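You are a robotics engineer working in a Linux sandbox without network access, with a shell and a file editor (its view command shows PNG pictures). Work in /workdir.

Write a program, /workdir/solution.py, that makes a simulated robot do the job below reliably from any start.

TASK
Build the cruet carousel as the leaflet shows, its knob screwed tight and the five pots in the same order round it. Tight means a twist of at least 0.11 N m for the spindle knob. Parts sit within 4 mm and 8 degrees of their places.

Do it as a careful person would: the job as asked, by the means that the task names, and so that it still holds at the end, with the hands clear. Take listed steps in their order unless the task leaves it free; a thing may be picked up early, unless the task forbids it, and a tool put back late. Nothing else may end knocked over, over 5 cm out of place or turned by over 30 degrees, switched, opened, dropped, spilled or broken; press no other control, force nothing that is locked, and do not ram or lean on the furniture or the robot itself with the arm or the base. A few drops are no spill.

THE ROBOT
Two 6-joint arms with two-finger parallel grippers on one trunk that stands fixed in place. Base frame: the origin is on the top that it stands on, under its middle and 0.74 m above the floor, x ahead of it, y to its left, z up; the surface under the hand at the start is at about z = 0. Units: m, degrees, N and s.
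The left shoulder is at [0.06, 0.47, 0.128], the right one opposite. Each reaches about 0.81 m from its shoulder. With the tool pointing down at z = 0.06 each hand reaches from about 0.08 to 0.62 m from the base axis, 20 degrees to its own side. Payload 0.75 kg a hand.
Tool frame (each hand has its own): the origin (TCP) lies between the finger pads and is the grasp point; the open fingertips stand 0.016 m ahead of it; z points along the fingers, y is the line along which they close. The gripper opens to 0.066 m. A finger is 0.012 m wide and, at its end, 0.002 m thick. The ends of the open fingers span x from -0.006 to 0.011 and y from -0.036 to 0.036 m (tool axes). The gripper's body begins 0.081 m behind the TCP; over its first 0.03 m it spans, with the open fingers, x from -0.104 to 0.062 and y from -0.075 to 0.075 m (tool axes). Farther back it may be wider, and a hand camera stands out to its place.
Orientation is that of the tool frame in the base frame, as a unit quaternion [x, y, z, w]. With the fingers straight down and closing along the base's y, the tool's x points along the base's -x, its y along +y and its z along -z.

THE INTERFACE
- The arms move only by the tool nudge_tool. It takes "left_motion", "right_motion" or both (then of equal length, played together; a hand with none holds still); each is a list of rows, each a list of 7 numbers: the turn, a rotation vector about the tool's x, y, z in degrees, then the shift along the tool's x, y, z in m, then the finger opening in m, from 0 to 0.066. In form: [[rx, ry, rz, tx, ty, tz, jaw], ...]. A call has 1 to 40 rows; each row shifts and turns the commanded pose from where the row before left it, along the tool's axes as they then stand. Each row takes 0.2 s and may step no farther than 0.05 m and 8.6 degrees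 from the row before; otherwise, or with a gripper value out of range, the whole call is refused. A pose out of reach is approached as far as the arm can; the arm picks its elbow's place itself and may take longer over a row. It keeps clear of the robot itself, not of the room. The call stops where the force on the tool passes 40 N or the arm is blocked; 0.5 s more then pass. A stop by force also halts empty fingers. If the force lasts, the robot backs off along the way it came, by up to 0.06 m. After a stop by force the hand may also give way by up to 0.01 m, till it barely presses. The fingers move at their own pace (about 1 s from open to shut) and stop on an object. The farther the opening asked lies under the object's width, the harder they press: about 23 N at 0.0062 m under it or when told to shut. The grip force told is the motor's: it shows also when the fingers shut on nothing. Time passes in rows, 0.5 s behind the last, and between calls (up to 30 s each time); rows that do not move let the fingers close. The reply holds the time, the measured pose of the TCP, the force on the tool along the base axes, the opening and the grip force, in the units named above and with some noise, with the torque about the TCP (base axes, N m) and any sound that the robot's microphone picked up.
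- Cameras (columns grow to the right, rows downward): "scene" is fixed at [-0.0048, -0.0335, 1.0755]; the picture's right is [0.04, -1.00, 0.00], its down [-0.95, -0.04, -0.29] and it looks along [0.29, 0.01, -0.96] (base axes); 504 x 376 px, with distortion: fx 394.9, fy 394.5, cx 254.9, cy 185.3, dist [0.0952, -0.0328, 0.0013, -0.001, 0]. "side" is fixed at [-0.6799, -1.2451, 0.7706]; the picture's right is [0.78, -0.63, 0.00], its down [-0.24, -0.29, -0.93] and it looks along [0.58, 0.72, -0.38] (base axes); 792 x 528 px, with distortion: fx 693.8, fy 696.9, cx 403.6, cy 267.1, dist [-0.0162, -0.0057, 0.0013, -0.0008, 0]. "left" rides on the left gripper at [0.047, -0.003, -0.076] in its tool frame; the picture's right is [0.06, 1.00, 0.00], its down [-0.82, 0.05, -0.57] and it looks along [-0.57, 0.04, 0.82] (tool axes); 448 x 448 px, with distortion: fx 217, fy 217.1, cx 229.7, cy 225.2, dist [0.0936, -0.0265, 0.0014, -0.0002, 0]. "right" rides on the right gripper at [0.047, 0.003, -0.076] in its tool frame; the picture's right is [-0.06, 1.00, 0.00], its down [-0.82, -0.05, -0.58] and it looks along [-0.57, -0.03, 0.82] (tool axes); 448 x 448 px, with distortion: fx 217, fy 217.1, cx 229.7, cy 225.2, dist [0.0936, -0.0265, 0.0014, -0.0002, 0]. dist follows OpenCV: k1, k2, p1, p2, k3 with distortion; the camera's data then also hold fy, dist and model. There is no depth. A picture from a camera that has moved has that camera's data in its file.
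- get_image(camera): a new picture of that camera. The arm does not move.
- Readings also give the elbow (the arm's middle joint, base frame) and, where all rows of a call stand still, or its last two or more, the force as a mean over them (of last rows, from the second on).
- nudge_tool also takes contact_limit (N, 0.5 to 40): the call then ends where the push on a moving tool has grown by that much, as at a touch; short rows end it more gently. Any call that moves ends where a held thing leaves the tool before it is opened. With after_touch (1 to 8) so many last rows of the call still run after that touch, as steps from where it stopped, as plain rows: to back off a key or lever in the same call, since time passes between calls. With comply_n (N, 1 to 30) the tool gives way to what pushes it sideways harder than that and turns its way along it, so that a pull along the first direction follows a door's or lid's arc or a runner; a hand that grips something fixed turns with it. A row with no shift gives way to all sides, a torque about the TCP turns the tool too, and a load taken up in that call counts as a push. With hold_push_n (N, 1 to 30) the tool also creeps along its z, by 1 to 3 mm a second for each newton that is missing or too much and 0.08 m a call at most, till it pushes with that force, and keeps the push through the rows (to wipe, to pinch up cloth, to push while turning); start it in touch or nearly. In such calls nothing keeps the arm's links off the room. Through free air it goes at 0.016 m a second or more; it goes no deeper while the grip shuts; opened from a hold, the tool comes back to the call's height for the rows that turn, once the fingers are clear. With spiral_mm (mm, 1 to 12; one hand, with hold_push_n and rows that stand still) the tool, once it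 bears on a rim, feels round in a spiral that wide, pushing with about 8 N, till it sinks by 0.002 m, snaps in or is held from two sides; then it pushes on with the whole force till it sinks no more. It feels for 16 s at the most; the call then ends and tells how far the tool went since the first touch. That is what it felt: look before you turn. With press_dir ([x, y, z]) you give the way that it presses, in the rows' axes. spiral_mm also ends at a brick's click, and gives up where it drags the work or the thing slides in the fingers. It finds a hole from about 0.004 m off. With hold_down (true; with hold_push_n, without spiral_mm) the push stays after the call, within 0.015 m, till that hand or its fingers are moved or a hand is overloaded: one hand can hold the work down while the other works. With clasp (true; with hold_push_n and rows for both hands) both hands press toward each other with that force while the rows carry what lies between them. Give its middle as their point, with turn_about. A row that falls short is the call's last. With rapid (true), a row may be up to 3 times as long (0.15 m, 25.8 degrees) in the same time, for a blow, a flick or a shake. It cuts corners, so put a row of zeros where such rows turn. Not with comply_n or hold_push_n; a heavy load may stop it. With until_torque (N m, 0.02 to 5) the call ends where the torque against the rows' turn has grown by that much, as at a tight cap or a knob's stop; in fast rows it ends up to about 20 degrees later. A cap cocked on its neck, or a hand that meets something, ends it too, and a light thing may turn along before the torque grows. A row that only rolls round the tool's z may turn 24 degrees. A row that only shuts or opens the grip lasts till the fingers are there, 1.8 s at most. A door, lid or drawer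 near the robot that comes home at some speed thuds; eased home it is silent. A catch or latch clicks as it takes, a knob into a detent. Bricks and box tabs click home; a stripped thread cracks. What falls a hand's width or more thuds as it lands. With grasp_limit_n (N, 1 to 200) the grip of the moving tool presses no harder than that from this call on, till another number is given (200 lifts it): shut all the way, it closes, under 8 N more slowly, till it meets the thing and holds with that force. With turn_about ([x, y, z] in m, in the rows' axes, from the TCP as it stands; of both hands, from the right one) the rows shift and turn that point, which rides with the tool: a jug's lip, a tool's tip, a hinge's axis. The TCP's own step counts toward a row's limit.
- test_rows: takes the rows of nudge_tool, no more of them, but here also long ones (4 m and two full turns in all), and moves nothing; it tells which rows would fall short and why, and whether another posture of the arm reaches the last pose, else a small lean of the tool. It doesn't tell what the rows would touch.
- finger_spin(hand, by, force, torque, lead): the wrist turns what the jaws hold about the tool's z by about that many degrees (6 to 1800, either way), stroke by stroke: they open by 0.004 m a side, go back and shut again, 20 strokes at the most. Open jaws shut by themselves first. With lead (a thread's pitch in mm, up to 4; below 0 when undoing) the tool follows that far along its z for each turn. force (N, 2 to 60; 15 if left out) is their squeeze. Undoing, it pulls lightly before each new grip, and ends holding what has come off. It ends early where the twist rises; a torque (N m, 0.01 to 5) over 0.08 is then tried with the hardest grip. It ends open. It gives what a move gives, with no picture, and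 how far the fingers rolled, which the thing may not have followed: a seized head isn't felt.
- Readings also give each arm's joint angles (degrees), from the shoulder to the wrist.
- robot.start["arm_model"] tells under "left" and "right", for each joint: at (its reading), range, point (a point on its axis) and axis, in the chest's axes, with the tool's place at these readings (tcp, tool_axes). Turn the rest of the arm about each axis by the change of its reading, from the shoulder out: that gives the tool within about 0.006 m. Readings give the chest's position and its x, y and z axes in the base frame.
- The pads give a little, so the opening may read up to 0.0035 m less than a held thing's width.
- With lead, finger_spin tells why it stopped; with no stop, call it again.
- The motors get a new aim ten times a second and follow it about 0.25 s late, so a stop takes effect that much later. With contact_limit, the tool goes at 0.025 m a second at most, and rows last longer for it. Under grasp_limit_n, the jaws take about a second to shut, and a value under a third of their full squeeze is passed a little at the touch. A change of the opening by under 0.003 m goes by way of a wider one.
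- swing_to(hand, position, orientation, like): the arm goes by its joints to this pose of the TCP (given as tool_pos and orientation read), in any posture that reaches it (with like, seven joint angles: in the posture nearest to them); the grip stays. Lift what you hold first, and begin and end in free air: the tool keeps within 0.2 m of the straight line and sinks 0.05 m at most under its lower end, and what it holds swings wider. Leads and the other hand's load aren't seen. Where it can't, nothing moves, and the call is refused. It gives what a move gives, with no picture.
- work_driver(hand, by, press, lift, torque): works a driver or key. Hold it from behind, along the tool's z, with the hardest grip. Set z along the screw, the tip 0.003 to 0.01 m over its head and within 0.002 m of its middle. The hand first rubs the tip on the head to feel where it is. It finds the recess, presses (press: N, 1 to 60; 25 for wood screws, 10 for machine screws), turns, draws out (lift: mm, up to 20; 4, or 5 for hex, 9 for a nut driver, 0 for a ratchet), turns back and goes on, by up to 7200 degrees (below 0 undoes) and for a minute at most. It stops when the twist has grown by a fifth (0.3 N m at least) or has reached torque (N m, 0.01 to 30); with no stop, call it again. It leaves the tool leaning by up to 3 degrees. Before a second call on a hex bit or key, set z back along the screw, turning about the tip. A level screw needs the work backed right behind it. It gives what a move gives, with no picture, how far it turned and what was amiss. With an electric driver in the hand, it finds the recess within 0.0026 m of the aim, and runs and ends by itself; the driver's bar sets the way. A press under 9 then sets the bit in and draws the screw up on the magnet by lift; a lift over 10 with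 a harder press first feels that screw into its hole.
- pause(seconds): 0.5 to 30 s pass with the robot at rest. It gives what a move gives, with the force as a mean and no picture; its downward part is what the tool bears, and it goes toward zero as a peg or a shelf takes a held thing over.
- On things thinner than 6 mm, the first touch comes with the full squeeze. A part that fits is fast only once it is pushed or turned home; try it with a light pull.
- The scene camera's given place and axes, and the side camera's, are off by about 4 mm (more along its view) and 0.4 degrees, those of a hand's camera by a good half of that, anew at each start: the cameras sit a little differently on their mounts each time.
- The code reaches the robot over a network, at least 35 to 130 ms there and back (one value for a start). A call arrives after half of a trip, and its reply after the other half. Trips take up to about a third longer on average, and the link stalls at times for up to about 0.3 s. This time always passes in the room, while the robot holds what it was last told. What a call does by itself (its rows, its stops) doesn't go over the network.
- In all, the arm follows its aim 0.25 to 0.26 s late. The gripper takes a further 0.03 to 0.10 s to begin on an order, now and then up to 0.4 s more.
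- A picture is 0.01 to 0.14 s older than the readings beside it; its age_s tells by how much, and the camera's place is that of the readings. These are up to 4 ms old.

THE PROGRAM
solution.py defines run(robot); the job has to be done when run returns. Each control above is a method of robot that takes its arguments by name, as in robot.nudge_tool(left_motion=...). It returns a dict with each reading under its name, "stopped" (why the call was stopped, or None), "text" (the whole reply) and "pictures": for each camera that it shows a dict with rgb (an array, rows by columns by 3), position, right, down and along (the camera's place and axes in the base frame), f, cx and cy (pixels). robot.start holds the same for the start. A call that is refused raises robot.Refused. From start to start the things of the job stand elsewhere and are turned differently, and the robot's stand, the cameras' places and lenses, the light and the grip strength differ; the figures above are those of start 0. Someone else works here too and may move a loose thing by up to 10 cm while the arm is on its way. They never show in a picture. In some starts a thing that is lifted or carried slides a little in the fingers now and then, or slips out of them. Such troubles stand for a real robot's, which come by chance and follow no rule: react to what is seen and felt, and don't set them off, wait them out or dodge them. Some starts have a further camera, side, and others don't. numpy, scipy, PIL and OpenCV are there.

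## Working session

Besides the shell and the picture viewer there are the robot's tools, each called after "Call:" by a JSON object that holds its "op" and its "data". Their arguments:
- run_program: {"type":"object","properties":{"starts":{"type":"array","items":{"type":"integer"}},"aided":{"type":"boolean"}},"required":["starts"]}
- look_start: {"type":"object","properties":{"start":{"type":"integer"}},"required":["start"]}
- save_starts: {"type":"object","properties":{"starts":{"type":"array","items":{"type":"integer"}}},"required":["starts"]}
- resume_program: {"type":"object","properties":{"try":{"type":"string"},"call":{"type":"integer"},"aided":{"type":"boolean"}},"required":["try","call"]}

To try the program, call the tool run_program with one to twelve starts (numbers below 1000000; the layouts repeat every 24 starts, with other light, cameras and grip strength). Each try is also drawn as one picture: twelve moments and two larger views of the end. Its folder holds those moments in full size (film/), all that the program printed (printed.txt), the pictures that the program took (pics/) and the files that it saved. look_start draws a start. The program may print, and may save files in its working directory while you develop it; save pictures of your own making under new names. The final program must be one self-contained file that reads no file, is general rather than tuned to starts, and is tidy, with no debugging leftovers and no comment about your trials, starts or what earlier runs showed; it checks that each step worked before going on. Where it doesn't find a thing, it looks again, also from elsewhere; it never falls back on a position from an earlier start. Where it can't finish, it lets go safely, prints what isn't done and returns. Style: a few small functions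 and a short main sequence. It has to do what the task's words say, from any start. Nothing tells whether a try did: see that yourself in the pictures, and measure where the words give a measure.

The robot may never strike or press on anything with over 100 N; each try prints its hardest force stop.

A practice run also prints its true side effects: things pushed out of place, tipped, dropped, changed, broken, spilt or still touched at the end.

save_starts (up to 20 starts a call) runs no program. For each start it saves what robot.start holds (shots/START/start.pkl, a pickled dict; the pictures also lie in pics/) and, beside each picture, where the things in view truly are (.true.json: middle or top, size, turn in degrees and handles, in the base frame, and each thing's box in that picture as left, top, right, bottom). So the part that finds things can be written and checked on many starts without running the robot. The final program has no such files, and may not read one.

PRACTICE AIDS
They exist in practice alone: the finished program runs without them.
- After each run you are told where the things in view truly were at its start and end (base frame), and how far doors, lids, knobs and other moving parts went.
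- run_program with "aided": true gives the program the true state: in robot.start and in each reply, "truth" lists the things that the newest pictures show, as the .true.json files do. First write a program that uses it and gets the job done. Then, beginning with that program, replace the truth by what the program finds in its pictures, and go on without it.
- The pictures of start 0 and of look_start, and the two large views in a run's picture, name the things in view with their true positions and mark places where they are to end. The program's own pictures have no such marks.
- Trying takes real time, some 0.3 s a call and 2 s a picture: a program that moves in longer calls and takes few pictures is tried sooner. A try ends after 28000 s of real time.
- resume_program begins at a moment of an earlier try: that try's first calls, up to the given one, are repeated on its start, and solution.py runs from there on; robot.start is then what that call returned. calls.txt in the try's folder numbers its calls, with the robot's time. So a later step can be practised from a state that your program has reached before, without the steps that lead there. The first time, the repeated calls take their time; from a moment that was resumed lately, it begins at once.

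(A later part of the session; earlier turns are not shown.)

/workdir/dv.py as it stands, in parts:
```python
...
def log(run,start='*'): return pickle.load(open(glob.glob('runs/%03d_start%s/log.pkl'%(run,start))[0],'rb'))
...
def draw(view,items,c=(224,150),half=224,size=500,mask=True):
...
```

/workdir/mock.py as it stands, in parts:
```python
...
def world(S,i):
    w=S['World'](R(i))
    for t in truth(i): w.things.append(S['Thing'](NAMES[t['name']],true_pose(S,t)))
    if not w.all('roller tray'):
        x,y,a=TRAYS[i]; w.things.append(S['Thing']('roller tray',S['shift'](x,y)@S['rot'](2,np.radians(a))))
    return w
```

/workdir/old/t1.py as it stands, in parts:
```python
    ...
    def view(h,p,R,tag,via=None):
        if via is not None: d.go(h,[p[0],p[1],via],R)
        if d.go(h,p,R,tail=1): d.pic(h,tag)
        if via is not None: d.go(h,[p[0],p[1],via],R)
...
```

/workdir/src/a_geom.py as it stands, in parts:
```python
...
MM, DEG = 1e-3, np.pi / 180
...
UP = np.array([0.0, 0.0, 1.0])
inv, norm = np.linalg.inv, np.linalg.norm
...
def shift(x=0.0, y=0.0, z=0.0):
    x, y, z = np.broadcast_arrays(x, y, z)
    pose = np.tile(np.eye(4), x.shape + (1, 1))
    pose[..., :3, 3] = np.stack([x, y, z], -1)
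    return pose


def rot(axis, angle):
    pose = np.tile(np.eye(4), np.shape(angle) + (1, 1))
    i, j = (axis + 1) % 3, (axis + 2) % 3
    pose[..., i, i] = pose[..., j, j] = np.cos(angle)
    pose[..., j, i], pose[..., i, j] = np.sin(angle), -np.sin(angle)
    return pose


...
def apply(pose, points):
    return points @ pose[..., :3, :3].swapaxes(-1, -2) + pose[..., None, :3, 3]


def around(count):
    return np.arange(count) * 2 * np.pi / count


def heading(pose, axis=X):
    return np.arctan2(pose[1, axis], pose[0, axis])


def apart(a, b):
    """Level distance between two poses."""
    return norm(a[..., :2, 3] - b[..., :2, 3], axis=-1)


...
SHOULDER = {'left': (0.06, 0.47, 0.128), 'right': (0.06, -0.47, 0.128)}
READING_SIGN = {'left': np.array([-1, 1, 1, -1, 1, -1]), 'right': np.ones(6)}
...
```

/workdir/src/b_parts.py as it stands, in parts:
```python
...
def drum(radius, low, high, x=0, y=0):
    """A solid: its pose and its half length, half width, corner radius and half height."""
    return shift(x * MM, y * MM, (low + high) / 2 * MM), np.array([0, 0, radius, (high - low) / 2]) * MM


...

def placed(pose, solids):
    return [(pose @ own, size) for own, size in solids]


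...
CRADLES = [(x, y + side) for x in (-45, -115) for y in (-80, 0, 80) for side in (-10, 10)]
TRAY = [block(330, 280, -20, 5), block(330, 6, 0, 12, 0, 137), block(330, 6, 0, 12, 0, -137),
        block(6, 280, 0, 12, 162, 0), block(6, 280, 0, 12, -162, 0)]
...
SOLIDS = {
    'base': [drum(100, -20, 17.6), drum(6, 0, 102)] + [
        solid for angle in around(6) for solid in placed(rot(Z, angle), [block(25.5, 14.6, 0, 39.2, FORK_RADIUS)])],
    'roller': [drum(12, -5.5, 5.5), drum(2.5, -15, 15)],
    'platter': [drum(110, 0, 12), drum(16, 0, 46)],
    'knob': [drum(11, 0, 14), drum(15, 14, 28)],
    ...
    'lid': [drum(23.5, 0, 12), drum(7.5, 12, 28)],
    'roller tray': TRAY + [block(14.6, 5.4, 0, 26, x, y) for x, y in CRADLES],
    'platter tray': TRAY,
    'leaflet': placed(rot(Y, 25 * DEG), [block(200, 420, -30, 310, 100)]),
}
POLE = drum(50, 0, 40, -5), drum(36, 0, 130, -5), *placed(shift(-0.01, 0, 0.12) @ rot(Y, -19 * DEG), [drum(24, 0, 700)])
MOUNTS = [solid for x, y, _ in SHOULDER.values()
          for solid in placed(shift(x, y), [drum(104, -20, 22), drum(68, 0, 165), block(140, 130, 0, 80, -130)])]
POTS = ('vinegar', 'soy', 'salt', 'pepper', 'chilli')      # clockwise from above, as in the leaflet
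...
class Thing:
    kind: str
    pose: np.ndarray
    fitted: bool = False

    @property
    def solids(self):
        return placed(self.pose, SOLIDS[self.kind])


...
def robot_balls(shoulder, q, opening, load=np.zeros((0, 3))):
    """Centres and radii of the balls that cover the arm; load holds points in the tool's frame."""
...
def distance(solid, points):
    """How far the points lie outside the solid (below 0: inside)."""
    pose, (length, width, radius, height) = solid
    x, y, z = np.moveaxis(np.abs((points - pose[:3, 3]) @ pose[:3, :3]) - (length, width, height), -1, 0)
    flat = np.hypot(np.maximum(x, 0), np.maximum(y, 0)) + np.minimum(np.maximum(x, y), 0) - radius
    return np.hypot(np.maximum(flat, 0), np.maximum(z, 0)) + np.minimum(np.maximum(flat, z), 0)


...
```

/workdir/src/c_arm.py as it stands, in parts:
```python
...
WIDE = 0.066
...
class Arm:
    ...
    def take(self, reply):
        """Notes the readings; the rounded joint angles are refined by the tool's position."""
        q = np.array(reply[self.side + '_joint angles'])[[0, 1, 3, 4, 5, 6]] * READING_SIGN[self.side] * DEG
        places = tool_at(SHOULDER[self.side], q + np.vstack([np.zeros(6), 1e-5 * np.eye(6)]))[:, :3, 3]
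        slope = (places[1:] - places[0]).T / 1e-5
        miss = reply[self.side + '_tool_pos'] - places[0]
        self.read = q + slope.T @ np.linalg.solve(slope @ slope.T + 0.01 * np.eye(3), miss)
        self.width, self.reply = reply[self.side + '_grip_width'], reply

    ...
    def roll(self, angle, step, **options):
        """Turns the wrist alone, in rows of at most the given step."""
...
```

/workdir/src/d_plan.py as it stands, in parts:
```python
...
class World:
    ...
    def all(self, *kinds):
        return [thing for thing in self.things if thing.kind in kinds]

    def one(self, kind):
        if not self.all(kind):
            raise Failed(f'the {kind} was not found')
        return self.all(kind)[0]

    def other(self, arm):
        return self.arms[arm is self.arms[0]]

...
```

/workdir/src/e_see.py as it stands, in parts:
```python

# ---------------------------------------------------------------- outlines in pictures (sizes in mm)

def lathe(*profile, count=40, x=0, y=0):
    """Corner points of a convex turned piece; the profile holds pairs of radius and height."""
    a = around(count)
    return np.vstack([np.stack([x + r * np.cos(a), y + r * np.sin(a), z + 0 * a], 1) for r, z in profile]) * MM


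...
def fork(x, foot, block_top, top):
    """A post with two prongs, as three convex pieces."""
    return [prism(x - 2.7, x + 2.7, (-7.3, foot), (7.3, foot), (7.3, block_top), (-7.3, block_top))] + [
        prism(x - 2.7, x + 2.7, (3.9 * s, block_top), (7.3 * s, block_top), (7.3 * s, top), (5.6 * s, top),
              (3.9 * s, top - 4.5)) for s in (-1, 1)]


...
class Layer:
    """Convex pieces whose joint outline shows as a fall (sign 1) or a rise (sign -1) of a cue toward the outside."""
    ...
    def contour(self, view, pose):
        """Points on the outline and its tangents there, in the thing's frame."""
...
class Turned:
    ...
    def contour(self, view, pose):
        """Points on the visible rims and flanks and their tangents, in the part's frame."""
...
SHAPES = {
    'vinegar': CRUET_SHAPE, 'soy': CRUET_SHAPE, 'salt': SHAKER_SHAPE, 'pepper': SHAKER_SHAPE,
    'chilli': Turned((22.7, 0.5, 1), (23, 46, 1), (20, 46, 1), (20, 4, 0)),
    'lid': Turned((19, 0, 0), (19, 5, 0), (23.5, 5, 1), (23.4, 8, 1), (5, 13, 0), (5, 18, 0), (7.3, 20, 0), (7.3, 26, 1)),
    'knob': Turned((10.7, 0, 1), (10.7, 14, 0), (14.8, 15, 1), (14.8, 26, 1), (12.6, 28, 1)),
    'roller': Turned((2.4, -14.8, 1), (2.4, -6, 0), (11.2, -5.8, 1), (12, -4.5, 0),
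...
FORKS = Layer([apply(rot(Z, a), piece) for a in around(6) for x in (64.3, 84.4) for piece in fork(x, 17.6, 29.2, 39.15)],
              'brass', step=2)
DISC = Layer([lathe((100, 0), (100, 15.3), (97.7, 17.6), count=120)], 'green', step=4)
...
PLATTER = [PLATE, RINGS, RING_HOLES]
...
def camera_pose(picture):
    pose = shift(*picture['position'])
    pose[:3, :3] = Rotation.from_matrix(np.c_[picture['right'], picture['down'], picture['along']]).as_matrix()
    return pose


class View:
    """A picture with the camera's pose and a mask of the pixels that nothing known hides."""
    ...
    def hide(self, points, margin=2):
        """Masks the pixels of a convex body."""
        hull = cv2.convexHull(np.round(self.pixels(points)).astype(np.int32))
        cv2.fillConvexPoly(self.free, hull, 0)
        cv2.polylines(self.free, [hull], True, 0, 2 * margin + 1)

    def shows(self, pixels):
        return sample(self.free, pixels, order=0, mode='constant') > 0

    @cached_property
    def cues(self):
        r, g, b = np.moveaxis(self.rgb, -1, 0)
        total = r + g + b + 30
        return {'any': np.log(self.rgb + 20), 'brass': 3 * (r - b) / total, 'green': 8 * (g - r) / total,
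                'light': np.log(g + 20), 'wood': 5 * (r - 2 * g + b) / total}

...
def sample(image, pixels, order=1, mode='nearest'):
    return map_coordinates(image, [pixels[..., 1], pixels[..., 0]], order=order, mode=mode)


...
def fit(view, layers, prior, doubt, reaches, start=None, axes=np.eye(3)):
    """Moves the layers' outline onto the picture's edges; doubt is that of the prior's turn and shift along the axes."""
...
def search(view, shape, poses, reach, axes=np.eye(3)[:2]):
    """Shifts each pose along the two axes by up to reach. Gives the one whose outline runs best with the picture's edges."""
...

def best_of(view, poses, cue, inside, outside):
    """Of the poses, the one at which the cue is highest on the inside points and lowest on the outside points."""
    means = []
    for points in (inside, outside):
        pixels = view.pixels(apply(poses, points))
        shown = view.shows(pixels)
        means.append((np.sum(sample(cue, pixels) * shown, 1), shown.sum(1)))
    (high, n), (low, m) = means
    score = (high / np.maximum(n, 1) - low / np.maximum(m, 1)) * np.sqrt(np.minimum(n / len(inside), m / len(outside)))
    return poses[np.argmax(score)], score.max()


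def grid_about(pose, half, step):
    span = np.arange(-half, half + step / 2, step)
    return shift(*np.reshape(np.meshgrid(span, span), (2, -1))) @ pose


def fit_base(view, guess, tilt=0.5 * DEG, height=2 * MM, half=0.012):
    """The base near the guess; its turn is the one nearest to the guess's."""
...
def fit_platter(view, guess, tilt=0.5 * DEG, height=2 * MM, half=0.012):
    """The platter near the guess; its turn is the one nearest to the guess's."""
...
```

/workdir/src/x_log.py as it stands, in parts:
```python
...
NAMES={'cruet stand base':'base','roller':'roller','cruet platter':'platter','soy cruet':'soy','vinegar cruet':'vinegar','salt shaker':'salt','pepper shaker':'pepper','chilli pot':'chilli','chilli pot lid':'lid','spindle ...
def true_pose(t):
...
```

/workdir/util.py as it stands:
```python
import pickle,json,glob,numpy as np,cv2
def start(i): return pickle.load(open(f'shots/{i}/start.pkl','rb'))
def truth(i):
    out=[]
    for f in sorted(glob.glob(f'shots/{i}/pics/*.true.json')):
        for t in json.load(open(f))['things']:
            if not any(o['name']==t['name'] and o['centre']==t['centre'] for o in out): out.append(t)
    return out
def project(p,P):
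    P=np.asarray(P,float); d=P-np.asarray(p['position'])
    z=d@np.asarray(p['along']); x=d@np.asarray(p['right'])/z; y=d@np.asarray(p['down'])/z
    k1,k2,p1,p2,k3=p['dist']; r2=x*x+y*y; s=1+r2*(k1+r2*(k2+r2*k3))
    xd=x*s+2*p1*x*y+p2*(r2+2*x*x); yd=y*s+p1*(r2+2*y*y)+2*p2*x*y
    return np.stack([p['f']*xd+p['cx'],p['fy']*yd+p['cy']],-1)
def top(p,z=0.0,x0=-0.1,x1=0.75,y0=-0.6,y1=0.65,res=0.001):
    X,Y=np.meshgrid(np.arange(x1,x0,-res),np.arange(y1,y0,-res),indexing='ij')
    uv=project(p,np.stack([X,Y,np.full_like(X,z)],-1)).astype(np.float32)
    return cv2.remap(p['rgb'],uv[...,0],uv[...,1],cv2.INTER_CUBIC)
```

View /workdir/v/c.png

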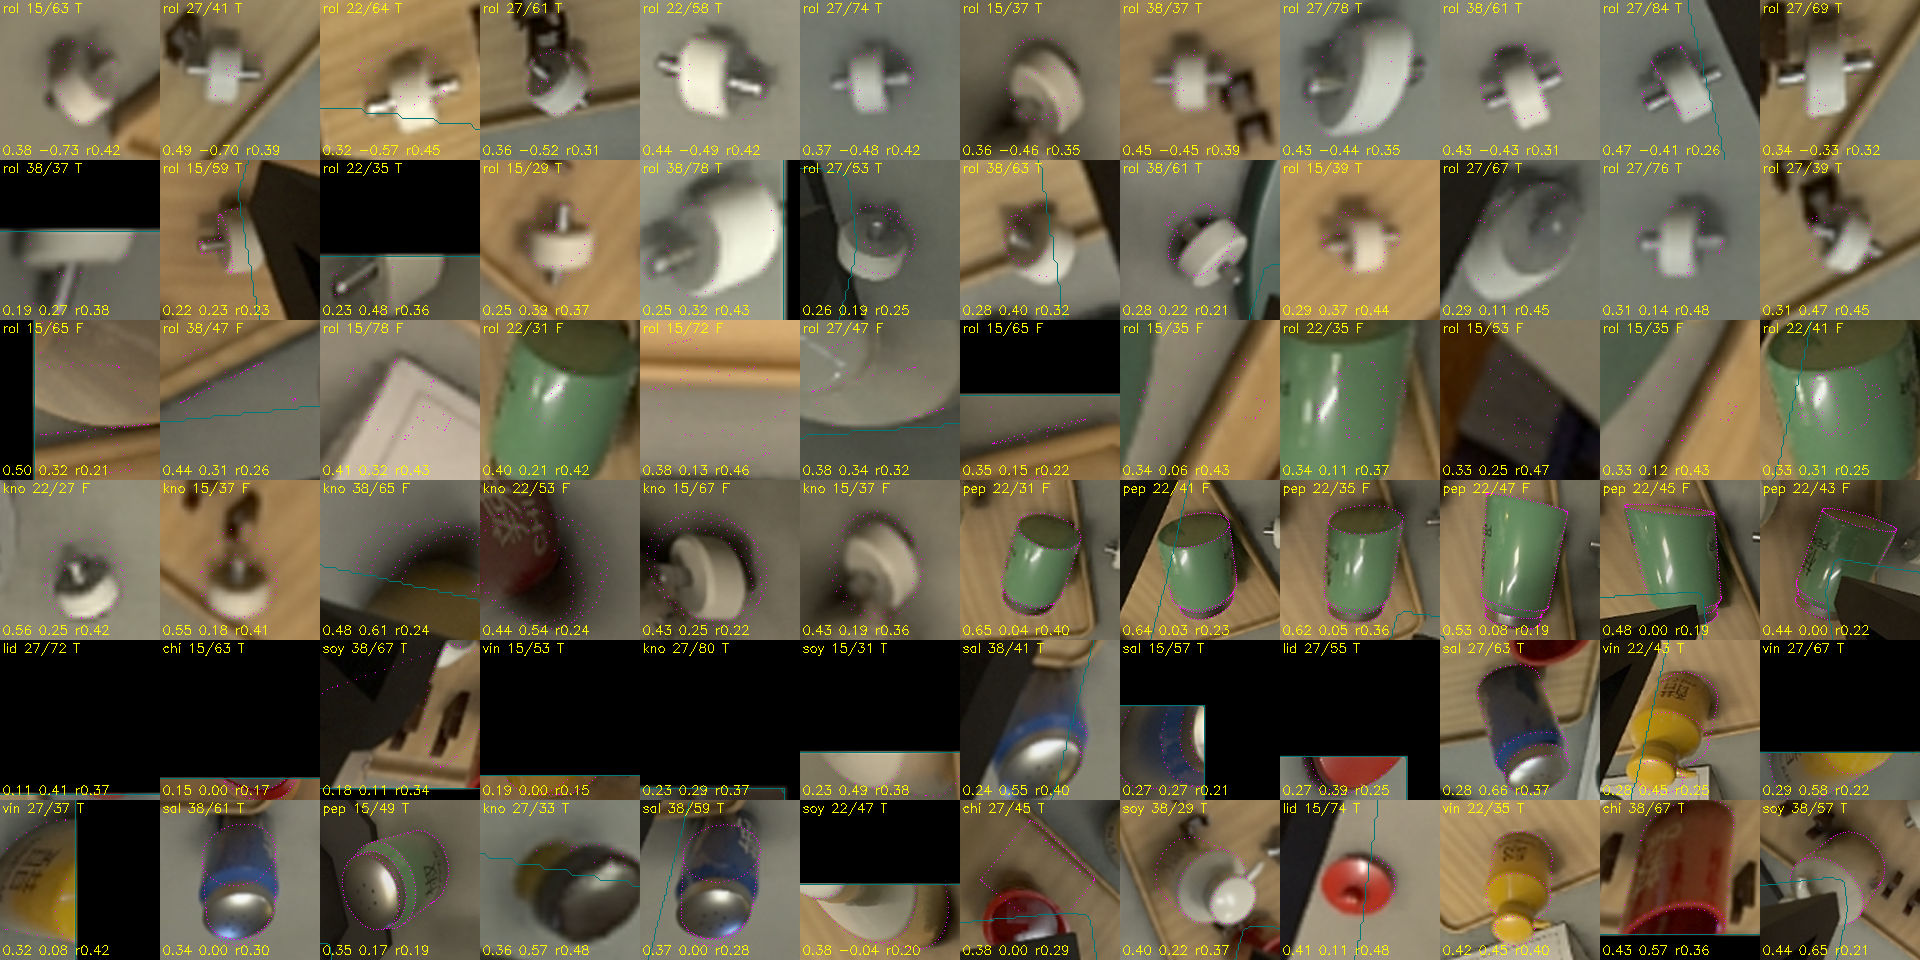

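```bash
cd /workdir && cat > src/f_find.py <<'E'


# ---------------------------------------------------------------- finding the big things from above

CELL = 3 * MM
TABLE = np.stack(np.meshgrid(np.arange(-0.12, 0.76, CELL), np.arange(-0.6, 0.66, CELL), 0.0, indexing='ij'), -1)[:, :, 0]
TRAYS = 'roller tray', 'platter tray'


def frame(length, width, z=0, count=6):
    """Points round a rectangle."""
    corners = np.array([(1, 1, 0), (-1, 1, 0), (-1, -1, 0), (1, -1, 0)]) * (length / 2, width / 2, 0) + (0, 0, z)
    return np.linspace(corners, np.roll(corners, -1, 0), count, endpoint=False).reshape(-1, 3) * MM


def sheet(margin):
    """Points round the leaflet's face."""
    return apply(rot(Y, -65 * DEG) @ shift(146 * MM), frame(292 + 2 * margin, 420 + 2 * margin))


TRAY_RIM = Layer([np.vstack([lathe((12, 0), (12, 12), count=16, x=x, y=y) for x in (-153, 153) for y in (-128, 128)])],
                 'brass', step=6)
CRADLE_POSTS = Layer([apply(shift(x * MM, y * MM) @ rot(Z, np.pi / 2), piece) for x, y in CRADLES for piece in fork(0, 5, 16, 26)],
                     'light', -1)
CRADLE_TOPS = np.c_[CRADLES, np.full(len(CRADLES), 16)] * MM


def anywhere(view, cue, inside, outside, turns=(0,), away_from=()):
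    """The pose on the table at which the cue is highest on the inside points against the outside points."""
    places = TABLE[40:-30:5, 30:-30:5].reshape(-1, 3)
    for pose in away_from:
        places = places[norm(places - pose[:3, 3], axis=1) > 0.24]
    cue = cv2.GaussianBlur(view.cues[cue], (0, 0), 1.5)
    return max((best_of(view, shift(*places.T) @ rot(Z, turn * DEG), cue, inside, outside) for turn in turns),
               key=lambda pair: pair[1])[0]


def fit_flat(view, layers, guess, reaches):
    return fit(view, layers, guess, [1e-4, 1e-4, 5 * DEG, 0.02, 0.02, 1e-4], reaches)


def find_leaflet(view):
    pose = anywhere(view, 'blue', sheet(-15), sheet(20), range(-30, 31, 6))
    return fit_flat(view, [Layer([sheet(0)], 'blue', step=4)], pose, (8, 5, 3)).pose


def find_trays(view):
    """The poses of the tray with the cradles and of the other one."""
    poses = []
    for _ in TRAYS:
        pose = anywhere(view, 'brass', frame(300, 250, 5), frame(360, 310), range(-90, 90, 9), poses)
        poses.append(fit_flat(view, [TRAY_RIM], pose, (10, 6, 3)).pose)
    ways = np.array([pose @ rot(Z, turn) for pose in poses for turn in around(2)])
    dark = -cv2.erode(view.cues['light'], np.ones((5, 5)))
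    pose, _ = best_of(view, ways, dark, CRADLE_TOPS, np.vstack([CRADLE_TOPS + (side, 0, 0) for side in (-0.03, 0.03)]))
    return pose, max(poses, key=lambda other: apart(other, pose))


def find_base(view):
    return fit_base(view, anywhere(view, 'green', lathe((88, 17.6), (50, 17.6), count=16), lathe((112, 0))), half=0.016)


def find_platter(view, height):
    pose = anywhere(view, 'wood', lathe((104, 6 + height / MM), (40, 6 + height / MM), count=16), lathe((125, height / MM)))
    return fit_platter(view, shift(z=height) @ pose, half=0.016)


# ---------------------------------------------------------------- finding the small parts with a hand's camera

@dataclass
class Paint:
    """How a part stands out: by a sum of log red, green and blue beyond a least value, on a band round its axis (mm)."""
    weights: tuple
    least: float
    contrast: float
    radius: float
    height: float
    sure: float = 0.5       # the score from which its outline is believed


PAINTS = {
    'vinegar': Paint((0, 1, -1), 0.65, 0.1, 18, 58), 'salt': Paint((-1, 0, 1), 0.22, 0.06, 21.3, 52),
    'pepper': Paint((-0.7, 1, -0.3), 0.08, 0.012, 21.3, 52), 'chilli': Paint((1, -1.5, 0.5), 0.3, 0.1, 21, 45),
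    'lid': Paint((1, -1.5, 0.5), 0.3, 0.1, 17, 10), 'soy': Paint((-0.3, 0, 1.3), -9, 0.22, 18, 58, 0.45),
    'knob': Paint((-0.4, -0.6, 0), 0.1, 0.33, 14, 27, 0.6), 'roller': Paint((-0.3, 0, 1.3), -9, 0.16, 12, 0, 0.33),
}


def floor_at(world, points):
    """The height of whatever a loose part would rest on there."""
    height = np.zeros(points.shape[:-1])
    for thing in world.all(*TRAYS, 'base', 'platter'):
        pose, size = thing.solids[0]
        top = pose[Z, 3] + size[3] - (6 * MM if thing.kind == 'platter' else 0)
        inside = distance((pose, size), points * (1, 1, 0) + pose[Z, 3] * UP) < 0
        height = np.where(inside, np.maximum(height, top), height)
    return height


def tint(view, floor):
    """The picture's log colours less those of the bare table."""
    inner = np.s_[40:-50:5, 50:-50:5]
    bare = view.pixels(TABLE[inner][floor[inner] == 0])
    u, v = bare[view.shows(bare)].astype(int).T
    colours = view.cues['any']
    return colours - np.median(colours[v, u] if len(u) > 20 else colours[view.free > 0], 0)


def spots(view, paint, cue, floor, count):
    """The places on the table at which the cue stands out most as a spot of the paint's size."""
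    lift = max(paint.height - 8, 16) * MM * UP
    points = TABLE + floor[..., None] * UP + lift
    near = np.abs(TABLE - view.pose[:3, 3]).max(-1) < 0.45
    pixels = np.full(floor.shape + (2,), -1, np.float32)
    pixels[near] = view.pixels(points[near])
    shown = cv2.remap(view.free, pixels, None, cv2.INTER_NEAREST) & (norm(points - view.pose[:3, 3], axis=-1) < 0.45)
    cue = cv2.dilate(np.where(shown, cv2.remap(cue, pixels, None, cv2.INTER_LINEAR), -9), np.ones((3, 3))) * shown
    share, total = (cv2.GaussianBlur(np.float32(a), (0, 0), 0.5 * paint.radius * MM / CELL) for a in (shown, cue))
    mean = np.where(share > 0.4, total / np.maximum(share, 0.4), -9)
    i, j = np.nonzero(shown & (share > 0.6))
    steps = np.round(lathe((1.8 * paint.radius + 4, 0), count=8)[:, :2] / CELL).astype(int)
    ring = np.sort([mean[(i + di) % mean.shape[0], (j + dj) % mean.shape[1]] for di, dj in steps], 0)
    contrast = np.zeros_like(mean)
    contrast[i, j] = (mean[i, j] - ring[-2]) * (ring[-4] > -9)
    peaks = (contrast > paint.contrast) & (contrast == cv2.dilate(contrast, np.ones((11, 11))))
    return list((points[peaks] - lift)[np.argsort(-contrast[peaks])[:count]])


def stands_out(view, paint, cue, pose):
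    """Whether the cue on the upper, near side of the part's band exceeds that on the floor round it."""
    toward = pose[:3, :3].T @ ((view.pose - pose)[:3, 3] + 0.3 * UP)
    side = pose @ rot(Z, np.arctan2(toward[Y], toward[X]) + np.linspace(-0.7, 0.7, 9))
    band = view.pixels(apply(side, np.array([[paint.radius, 0, paint.height]]) * MM)[:, 0])
    ring = view.pixels(apply(pose, paint.height * MM * UP[None]) + lathe((1.8 * paint.radius + 4, 0), count=20))
    ring = ring[view.shows(ring)]
    return len(ring) > 3 and np.median(sample(cue, band)) - np.percentile(sample(cue, ring), 80) > 0.4 * paint.contrast


def resting_poses(kind):
    """The ways in which a part rests over the origin, in groups, the usual one first."""
    if kind == 'roller':
        return [shift(z=12 * MM) @ rot(Z, around(count) * share) @ rot(Y, tilt * DEG)
                for count, share, tilt in ((15, 0.5, 90), (24, 1, 46))]
    if kind in POTS:
        length = SHAPES[kind].profile[-1, 1]
        return [np.eye(4)[None], shift(z=23 * MM) @ rot(Z, around(24)) @ rot(Y, np.pi / 2) @ shift(z=-length / 2)]
    return [np.eye(4)[None]]


def match(view, kind, place, reach):
    """The score and the pose of the part that best fits the picture near the place on the floor."""
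    shape, best = SHAPES[kind], (-1, None)
    for rank, poses in enumerate(resting_poses(kind)):
        if best[0] < PAINTS[kind].sure + 0.05:
            _, pose = search(view, shape, shift(*place) @ poses, reach)
            pose = fit(view, [shape], pose, [0.3 * DEG, 0.3 * DEG, 10 * DEG, 0.01, 0.01, 1.5 * MM], (4, 2, 1.5)).pose
            best = max(best, (agreement(view, shape, pose) - 0.04 * rank, pose), key=lambda pair: pair[0])
    return best


def track_trays(world, view):
    for tray in world.all(*TRAYS):
        layers, pose = [TRAY_RIM], tray.pose
        if tray.kind == 'roller tray' and view.shows(view.pixels(apply(pose, CRADLE_TOPS))).sum() > 3:
            beside = np.vstack([CRADLE_TOPS + (side, 0, 0) for side in (-0.016, 0.016)])
            pose, _ = best_of(view, grid_about(pose, 0.015, 0.002), -view.cues['light'], CRADLE_TOPS, beside)
            layers.append(CRADLE_POSTS)
        if apart(pose, view.pose) < 0.3:
            found = fit(view, layers, tray.pose, [1e-4, 1e-4, 1 * DEG, 5 * MM, 5 * MM, 1e-4], (8 // len(layers), 3, 3), pose)
            if found.count > 40 and found.support > 0.5:
                tray.pose = found.pose


def candidates(world, view, kind, colours, floor):
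    """Scores and poses of parts of that kind: where some are known to lie, and where the colours suggest one."""
    paint, found = PAINTS[kind], []
    cue = np.maximum(colours @ np.float32(paint.weights), paint.least)

    def test(place, reach, need):
        score, pose = match(view, kind, place, reach)
        if score > need and stands_out(view, paint, cue, pose):
            found.append((score, Thing(kind, pose)))

    for thing in world.loose(kind):
        if view.share_of(thing) > 0.7:
            test(thing.middle * (1, 1, 0) + floor_at(world, thing.middle) * UP, 0.014, paint.sure - 0.1)
    for place in spots(view, paint, cue, floor, 6 if kind == 'roller' else 2) if kind == 'roller' or not found else []:
        if all(norm((place - thing.middle)[:2]) > 0.02 for _, thing in found):
            test(place, 0.012 if kind == 'roller' else 0.03, paint.sure)
    return found


def overlap(a, b):
    radii = [SOLIDS[thing.kind][0][1][2] for thing in (a, b)]
    return norm((a.middle - b.middle)[:2]) < 0.7 * sum(radii)


def scan(world, view):
    """Brings the loose parts up to date from a hand's view, the big ones first. Gives those that it shows."""
    view.hide_solids([solid for thing in world.things if thing.fitted for solid in thing.solids])
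    track_trays(world, view)
    view.hide_solids(world.one('leaflet').solids + list(POLE) + MOUNTS, 5)
    view.hide_solids([solid for thing in world.all('base', 'platter') for solid in thing.solids[1:]]
                     + world.one('roller tray').solids[len(TRAY):])
    floor = floor_at(world, TABLE)
    colours, seen = tint(view, floor), []
    for group in (POTS + ('lid',), ('roller', 'knob')):
        kinds = [kind for kind in group if world.wanted(kind)]
        for _, new in sorted((pair for kind in kinds for pair in candidates(world, view, kind, colours, floor)),
                             key=lambda pair: PAINTS[pair[1].kind].sure - pair[0]):
            if not any(overlap(new, other) for other in seen + [t for t in world.all(*PAINTS) if t.fitted]):
                seen.append(world.record(new))
        for thing in world.loose(*kinds):
            if thing not in seen and (any(overlap(thing, other) for other in seen) or view.disproves(thing)):
                world.things.remove(thing)
        view.hide_solids([solid for thing in world.loose(*kinds) for solid in thing.solids])
    return seen
E
python - <<'E'
s=open('src/e_see.py').read()
s=s.replace('''    def shows(self, pixels):
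        return sample(self.free, pixels, order=0, mode='constant') > 0
''','''    def hide_solids(self, solids, margin=1):
        for solid in solids:
            self.hide(corners(solid), margin)

    def hide_balls(self, centres, radii):
        depths = (centres - self.pose[:3, 3]) @ self.pose[:3, Z]
        for pixel, size in zip(self.pixels(centres)[depths > 0.1], (radii / depths)[depths > 0.1]):
            cv2.circle(self.free, tuple(pixel.astype(int).tolist()), int(size * self.picture['f']) + 4, 0, -1)

    def shows(self, pixels):
        return sample(self.free, pixels, order=0, mode='constant') > 0

    def share_of(self, thing):
        """How much of a small part's outline is in view and near enough to be made out."""
        points, _ = SHAPES[thing.kind].contour(self, thing.pose)
        return self.shows(self.pixels(apply(thing.pose, points))).mean() * (norm(thing.middle - self.pose[:3, 3]) < 0.45)

    def disproves(self, thing):
        """Whether the part's place is in plain view from close above and shows nothing like it."""
        sight = self.pose[:3, 3] - thing.middle
        return (norm(sight) < 0.3 and sight[Z] > 0.8 * norm(sight) and self.share_of(thing) > 0.9
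                and search(self, SHAPES[thing.kind], thing.pose[None], 0.008)[0] < 0.25)
''')
s=s.replace("'light': np.log(g + 20),","'light': np.log(g + 20), 'blue': np.log(b + 20),")
s=s.replace('''def best_of(view''','''def agreement(view, shape, pose):
    return search(view, shape, pose[None], 0)[0]


def best_of(view''')
open('src/e_see.py','w').write(s)
s=open('src/b_parts.py').read()
s=s.replace('''def placed(pose, solids):''','''def corners(solid):
    """Points that span the solid."""
    pose, (length, width, radius, half) = solid
    x, y = np.cos(around(16) + 0.1), np.sin(around(16) + 0.1)
    rim = np.c_[radius * x + length * np.sign(x), radius * y + width * np.sign(y), 0 * x]
    return apply(pose, np.vstack([rim - half * UP, rim + half * UP]))


def placed(pose, solids):''')
s=s.replace('''    fitted: bool = False

''','''    seat: 'Seat' = None

    @property
    def fitted(self):
        return self.seat is not None

    @property
    def middle(self):
        return self.solids[0][0][:3, 3]

''')
s=s.replace("drum(24, 0, 700)])","[drum(24, 0, 700)])".replace("[drum(24, 0, 700)])","drum(24, 0, 700)])"))
open('src/b_parts.py','w').write(s)
s=open('src/d_plan.py').read()
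s=s.replace('''    def other(self, arm):''','''    def loose(self, *kinds):
        return [thing for thing in self.all(*kinds) if not thing.fitted and all(thing is not arm.held for arm in self.arms)]

    def wanted(self, kind):
        """How many parts of that kind are still to be fitted."""
        return (6 if kind == 'roller' else 1) - sum(thing.fitted for thing in self.all(kind))

    def record(self, seen):
        """Notes a sighting, as a new thing or as one known near there."""
        for thing in self.loose(seen.kind):
            if norm(thing.middle - seen.middle) < 0.018:
                thing.pose = seen.pose
                return thing
        self.things.insert(0, seen)
        return seen

    def move(self, holder, pose):
        """Gives the thing a new pose; what is fitted to it goes along."""
        change, holder.pose = pose @ inv(holder.pose), pose
        for thing in self.things:
            if thing.fitted and thing.seat.holder is holder:
                self.move(thing, change @ thing.pose)

    def other(self, arm):''')
open('src/d_plan.py','w').write(s)
E
cat > t23.py <<'E'
from dv import *
from util import start,truth
ims=[]
def wrap(a,p): return (a+p/2)%p-p/2
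for i in list(range(24))+list(range(100,120)):
    s=start(i); pic=s['pictures']['scene']; v=View(pic,camera_pose(pic)); t0=time.time()
    T={mock.NAMES[t['name']]:mock.true_pose(S,t) for t in truth(i)}
    for side in SHOULDER:
        q=np.array(s[side+'_joint angles'])[[0,1,3,4,5,6]]*READING_SIGN[side]*DEG
        c,r=robot_balls(SHOULDER[side],q,WIDE); v.hide_balls(c,r+0.01)
    v.hide_solids(list(POLE)+MOUNTS)
    F={'leaflet':find_leaflet(v)}; v.hide(apply(F['leaflet'],sheet(3)))
    F['roller tray'],F['platter tray']=find_trays(v); b=find_base(v); p=find_platter(v,5*MM); F['base'],F['platter']=b.pose,p.pose
    line='%d %.1fs b%.2f/%d p%.2f/%d'%(i,time.time()-t0,b.support,b.count,p.support,p.count)
    for k,per in (('leaflet',360),('roller tray',360),('platter tray',180),('base',60),('platter',72)):
        line+=' | %3.0f %3.0f'%(apart(F[k],T[k])/MM,wrap((heading(F[k])-heading(T[k]))/DEG,per)) if k in T else ' |   -   -'
    print(line)
    im=draw(v,[([Layer([sheet(0)],'blue')],F['leaflet'],(255,0,255)),([TRAY_RIM,CRADLE_POSTS],F['roller tray'],(255,0,0)),([TRAY_RIM],F['platter tray'],(255,0,0)),([DISC,FORKS],F['base'],(0,0,255)),(PLATTER,F['platter'],(0,255,0))],(252,188),252,504)[64:-64]
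    cv2.putText(im,str(i),(2,14),0,0.5,(0,255,255)); ims.append(im)
pickle.dump(ims,open('v/ims.pkl','wb'))
E
python t23.py
```

```text
0 3.3s b0.07/204 p0.73/251 |   -   - |   -   - |   8   0 | 397 -15 |   7   0
1 3.3s b0.07/212 p0.69/103 |   -   - |   6  -0 |   -   - | 408 -11 |   7  -0
2 3.0s b0.10/235 p0.26/90 |   -   - |   2   0 |   -   - | 330 -16 |  49  22
3 1.9s b0.14/152 p0.82/238 |   -   - |   -   - |   7  -0 | 478 -23 |   8   0
4 1.8s b0.77/210 p0.66/202 |   -   - |   -   - |   3  -0 |   5   0 |   3  -0
5 1.8s b0.15/150 p0.88/249 |   -   - |   3  -0 |   -   - | 388 -29 |   1  -0
6 1.8s b0.12/149 p0.32/77 |   -   - |   8  -0 |   -   - | 361  23 |   7  35
7 1.8s b0.74/226 p0.76/233 |   -   - |  14  -0 |   -   - |  12   0 |  13  -0
8 1.8s b0.80/178 p0.69/207 |   -   - | 573 -180 |   -   - |   6  -0 |   5   0
9 1.8s b0.28/122 p0.78/217 |   -   - |   -   - |   3  -0 | 293 -14 |   3  -0
10 3.0s b0.09/225 p0.77/227 |   -   - |   9   0 |   -   - | 351 -14 |   9   0
11 1.9s b0.77/212 p0.77/219 |   -   - |   -   - |  12   0 |  12   1 |  13   0
12 1.9s b0.09/106 p0.70/212 |   -   - |   6  -0 |   -   - | 482 -14 |   9  -1
13 2.0s b0.78/231 p0.80/254 |   -   - |   -   - |  15  -0 |  14   0 |  15  -0
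14 2.0s b0.74/236 p0.68/224 |   -   - |   -   - |  16   0 |  15   1 |  17  -0
15 2.1s b0.75/229 p0.79/247 |   -   - |   -   - |   3   1 |   3  -1 |   4   1
16 3.5s b0.78/236 p0.73/252 |   -   - |   -   - |   8  -0 |   9   1 |   8   0
17 3.5s b0.12/196 p0.12/210 |   -   - |  10   0 |   -   - | 385 -26 | 602 -22
18 3.4s b0.10/106 p0.83/212 |   -   - |   -   - |   9   0 | 347  21 |   7  -0
19 3.5s b0.16/189 p0.15/190 |   -   - |   7   1 |   -   - | 467  10 | 671  30
20 2.8s b0.25/73 p0.66/231 |   -   - |   -   - |   4   0 | 340   2 |   3   0
21 2.1s b0.10/153 p0.68/184 |   -   - |   -   - |   7   0 | 462   6 |   7  -0
22 2.5s b0.09/131 p0.07/152 |  39  -0 |   -   - |   -   - | 453 -22 | 690  12
23 2.1s b0.76/234 p0.19/139 |   -   - |  27  90 |   -   - |  13   1 | 114  24
100 2.9s b0.12/170 p0.56/179 |   -   - |   -   - |   4  -0 | 358  -4 |   4  -2
101 2.3s b0.07/205 p0.08/252 |  24  -2 |   -   - |   -   - | 426  29 | 293 -22
102 2.1s b0.17/181 p0.67/112 |   -   - |   2  -0 |   -   - | 351   6 |   2  -0
103 2.1s b0.73/217 p0.78/233 |   -   - |   4   0 |   -   - |   3   1 |   3   0
104 2.2s b0.17/41 p0.20/133 |  26   5 |   -   - |   -   - | 400  -5 | 520  25
105 2.0s b0.11/185 p0.71/194 |   -   - |   2   0 |   -   - | 455 -12 |   3   0
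106 2.0s b0.71/259 p0.92/297 |   -   - |   -   - |   0  -0 |   4  -1 |   2  -0
107 2.0s b0.25/232 p0.74/253 |   -   - |   -   - |   9  -0 |  35  24 |   8  -0
108 2.2s b0.70/252 p0.75/255 |   -   - |   3  -1 |   -   - |   3   0 |   6  -1
109 2.2s b0.21/118 p0.72/244 |   -   - |   -   - |   3   0 | 406 -25 |   3   0
110 4.1s b0.75/249 p0.70/237 |   -   - |   -   - |   3  -0 |   2   0 |   2  -0
111 4.0s b0.78/238 p0.77/270 |   -   - |  13   0 |   -   - |  13   0 |  15   1
112 4.1s b0.78/228 p0.69/255 |   -   - |  11   1 |   -   - |   9   1 |   5   0
113 3.2s b0.79/239 p0.82/277 |   -   - |   -   - |   6   0 |   5   1 |   7   1
114 1.7s b0.07/122 p0.80/220 |   -   - |   -   - |   5   0 | 340  25 |   4   0
115 1.8s b0.75/220 p0.76/236 |   -   - |   7   1 |   -   - |   3   1 |   1   0
116 1.8s b0.17/64 p0.72/236 |   -   - |   -   - |  15   0 | 359  -6 |  15   0
117 1.9s b0.29/173 p0.84/145 |   -   - |   -   - |  12  -0 | 229   6 |  10  -0
118 1.9s b0.08/132 p0.68/133 |   -   - |  10  -0 |   -   - | 578 -15 |  11  -0
119 2.0s b0.18/66 p0.70/210 |   -   - |   1   0 |   -   - | 311  -3 |   3   0
```

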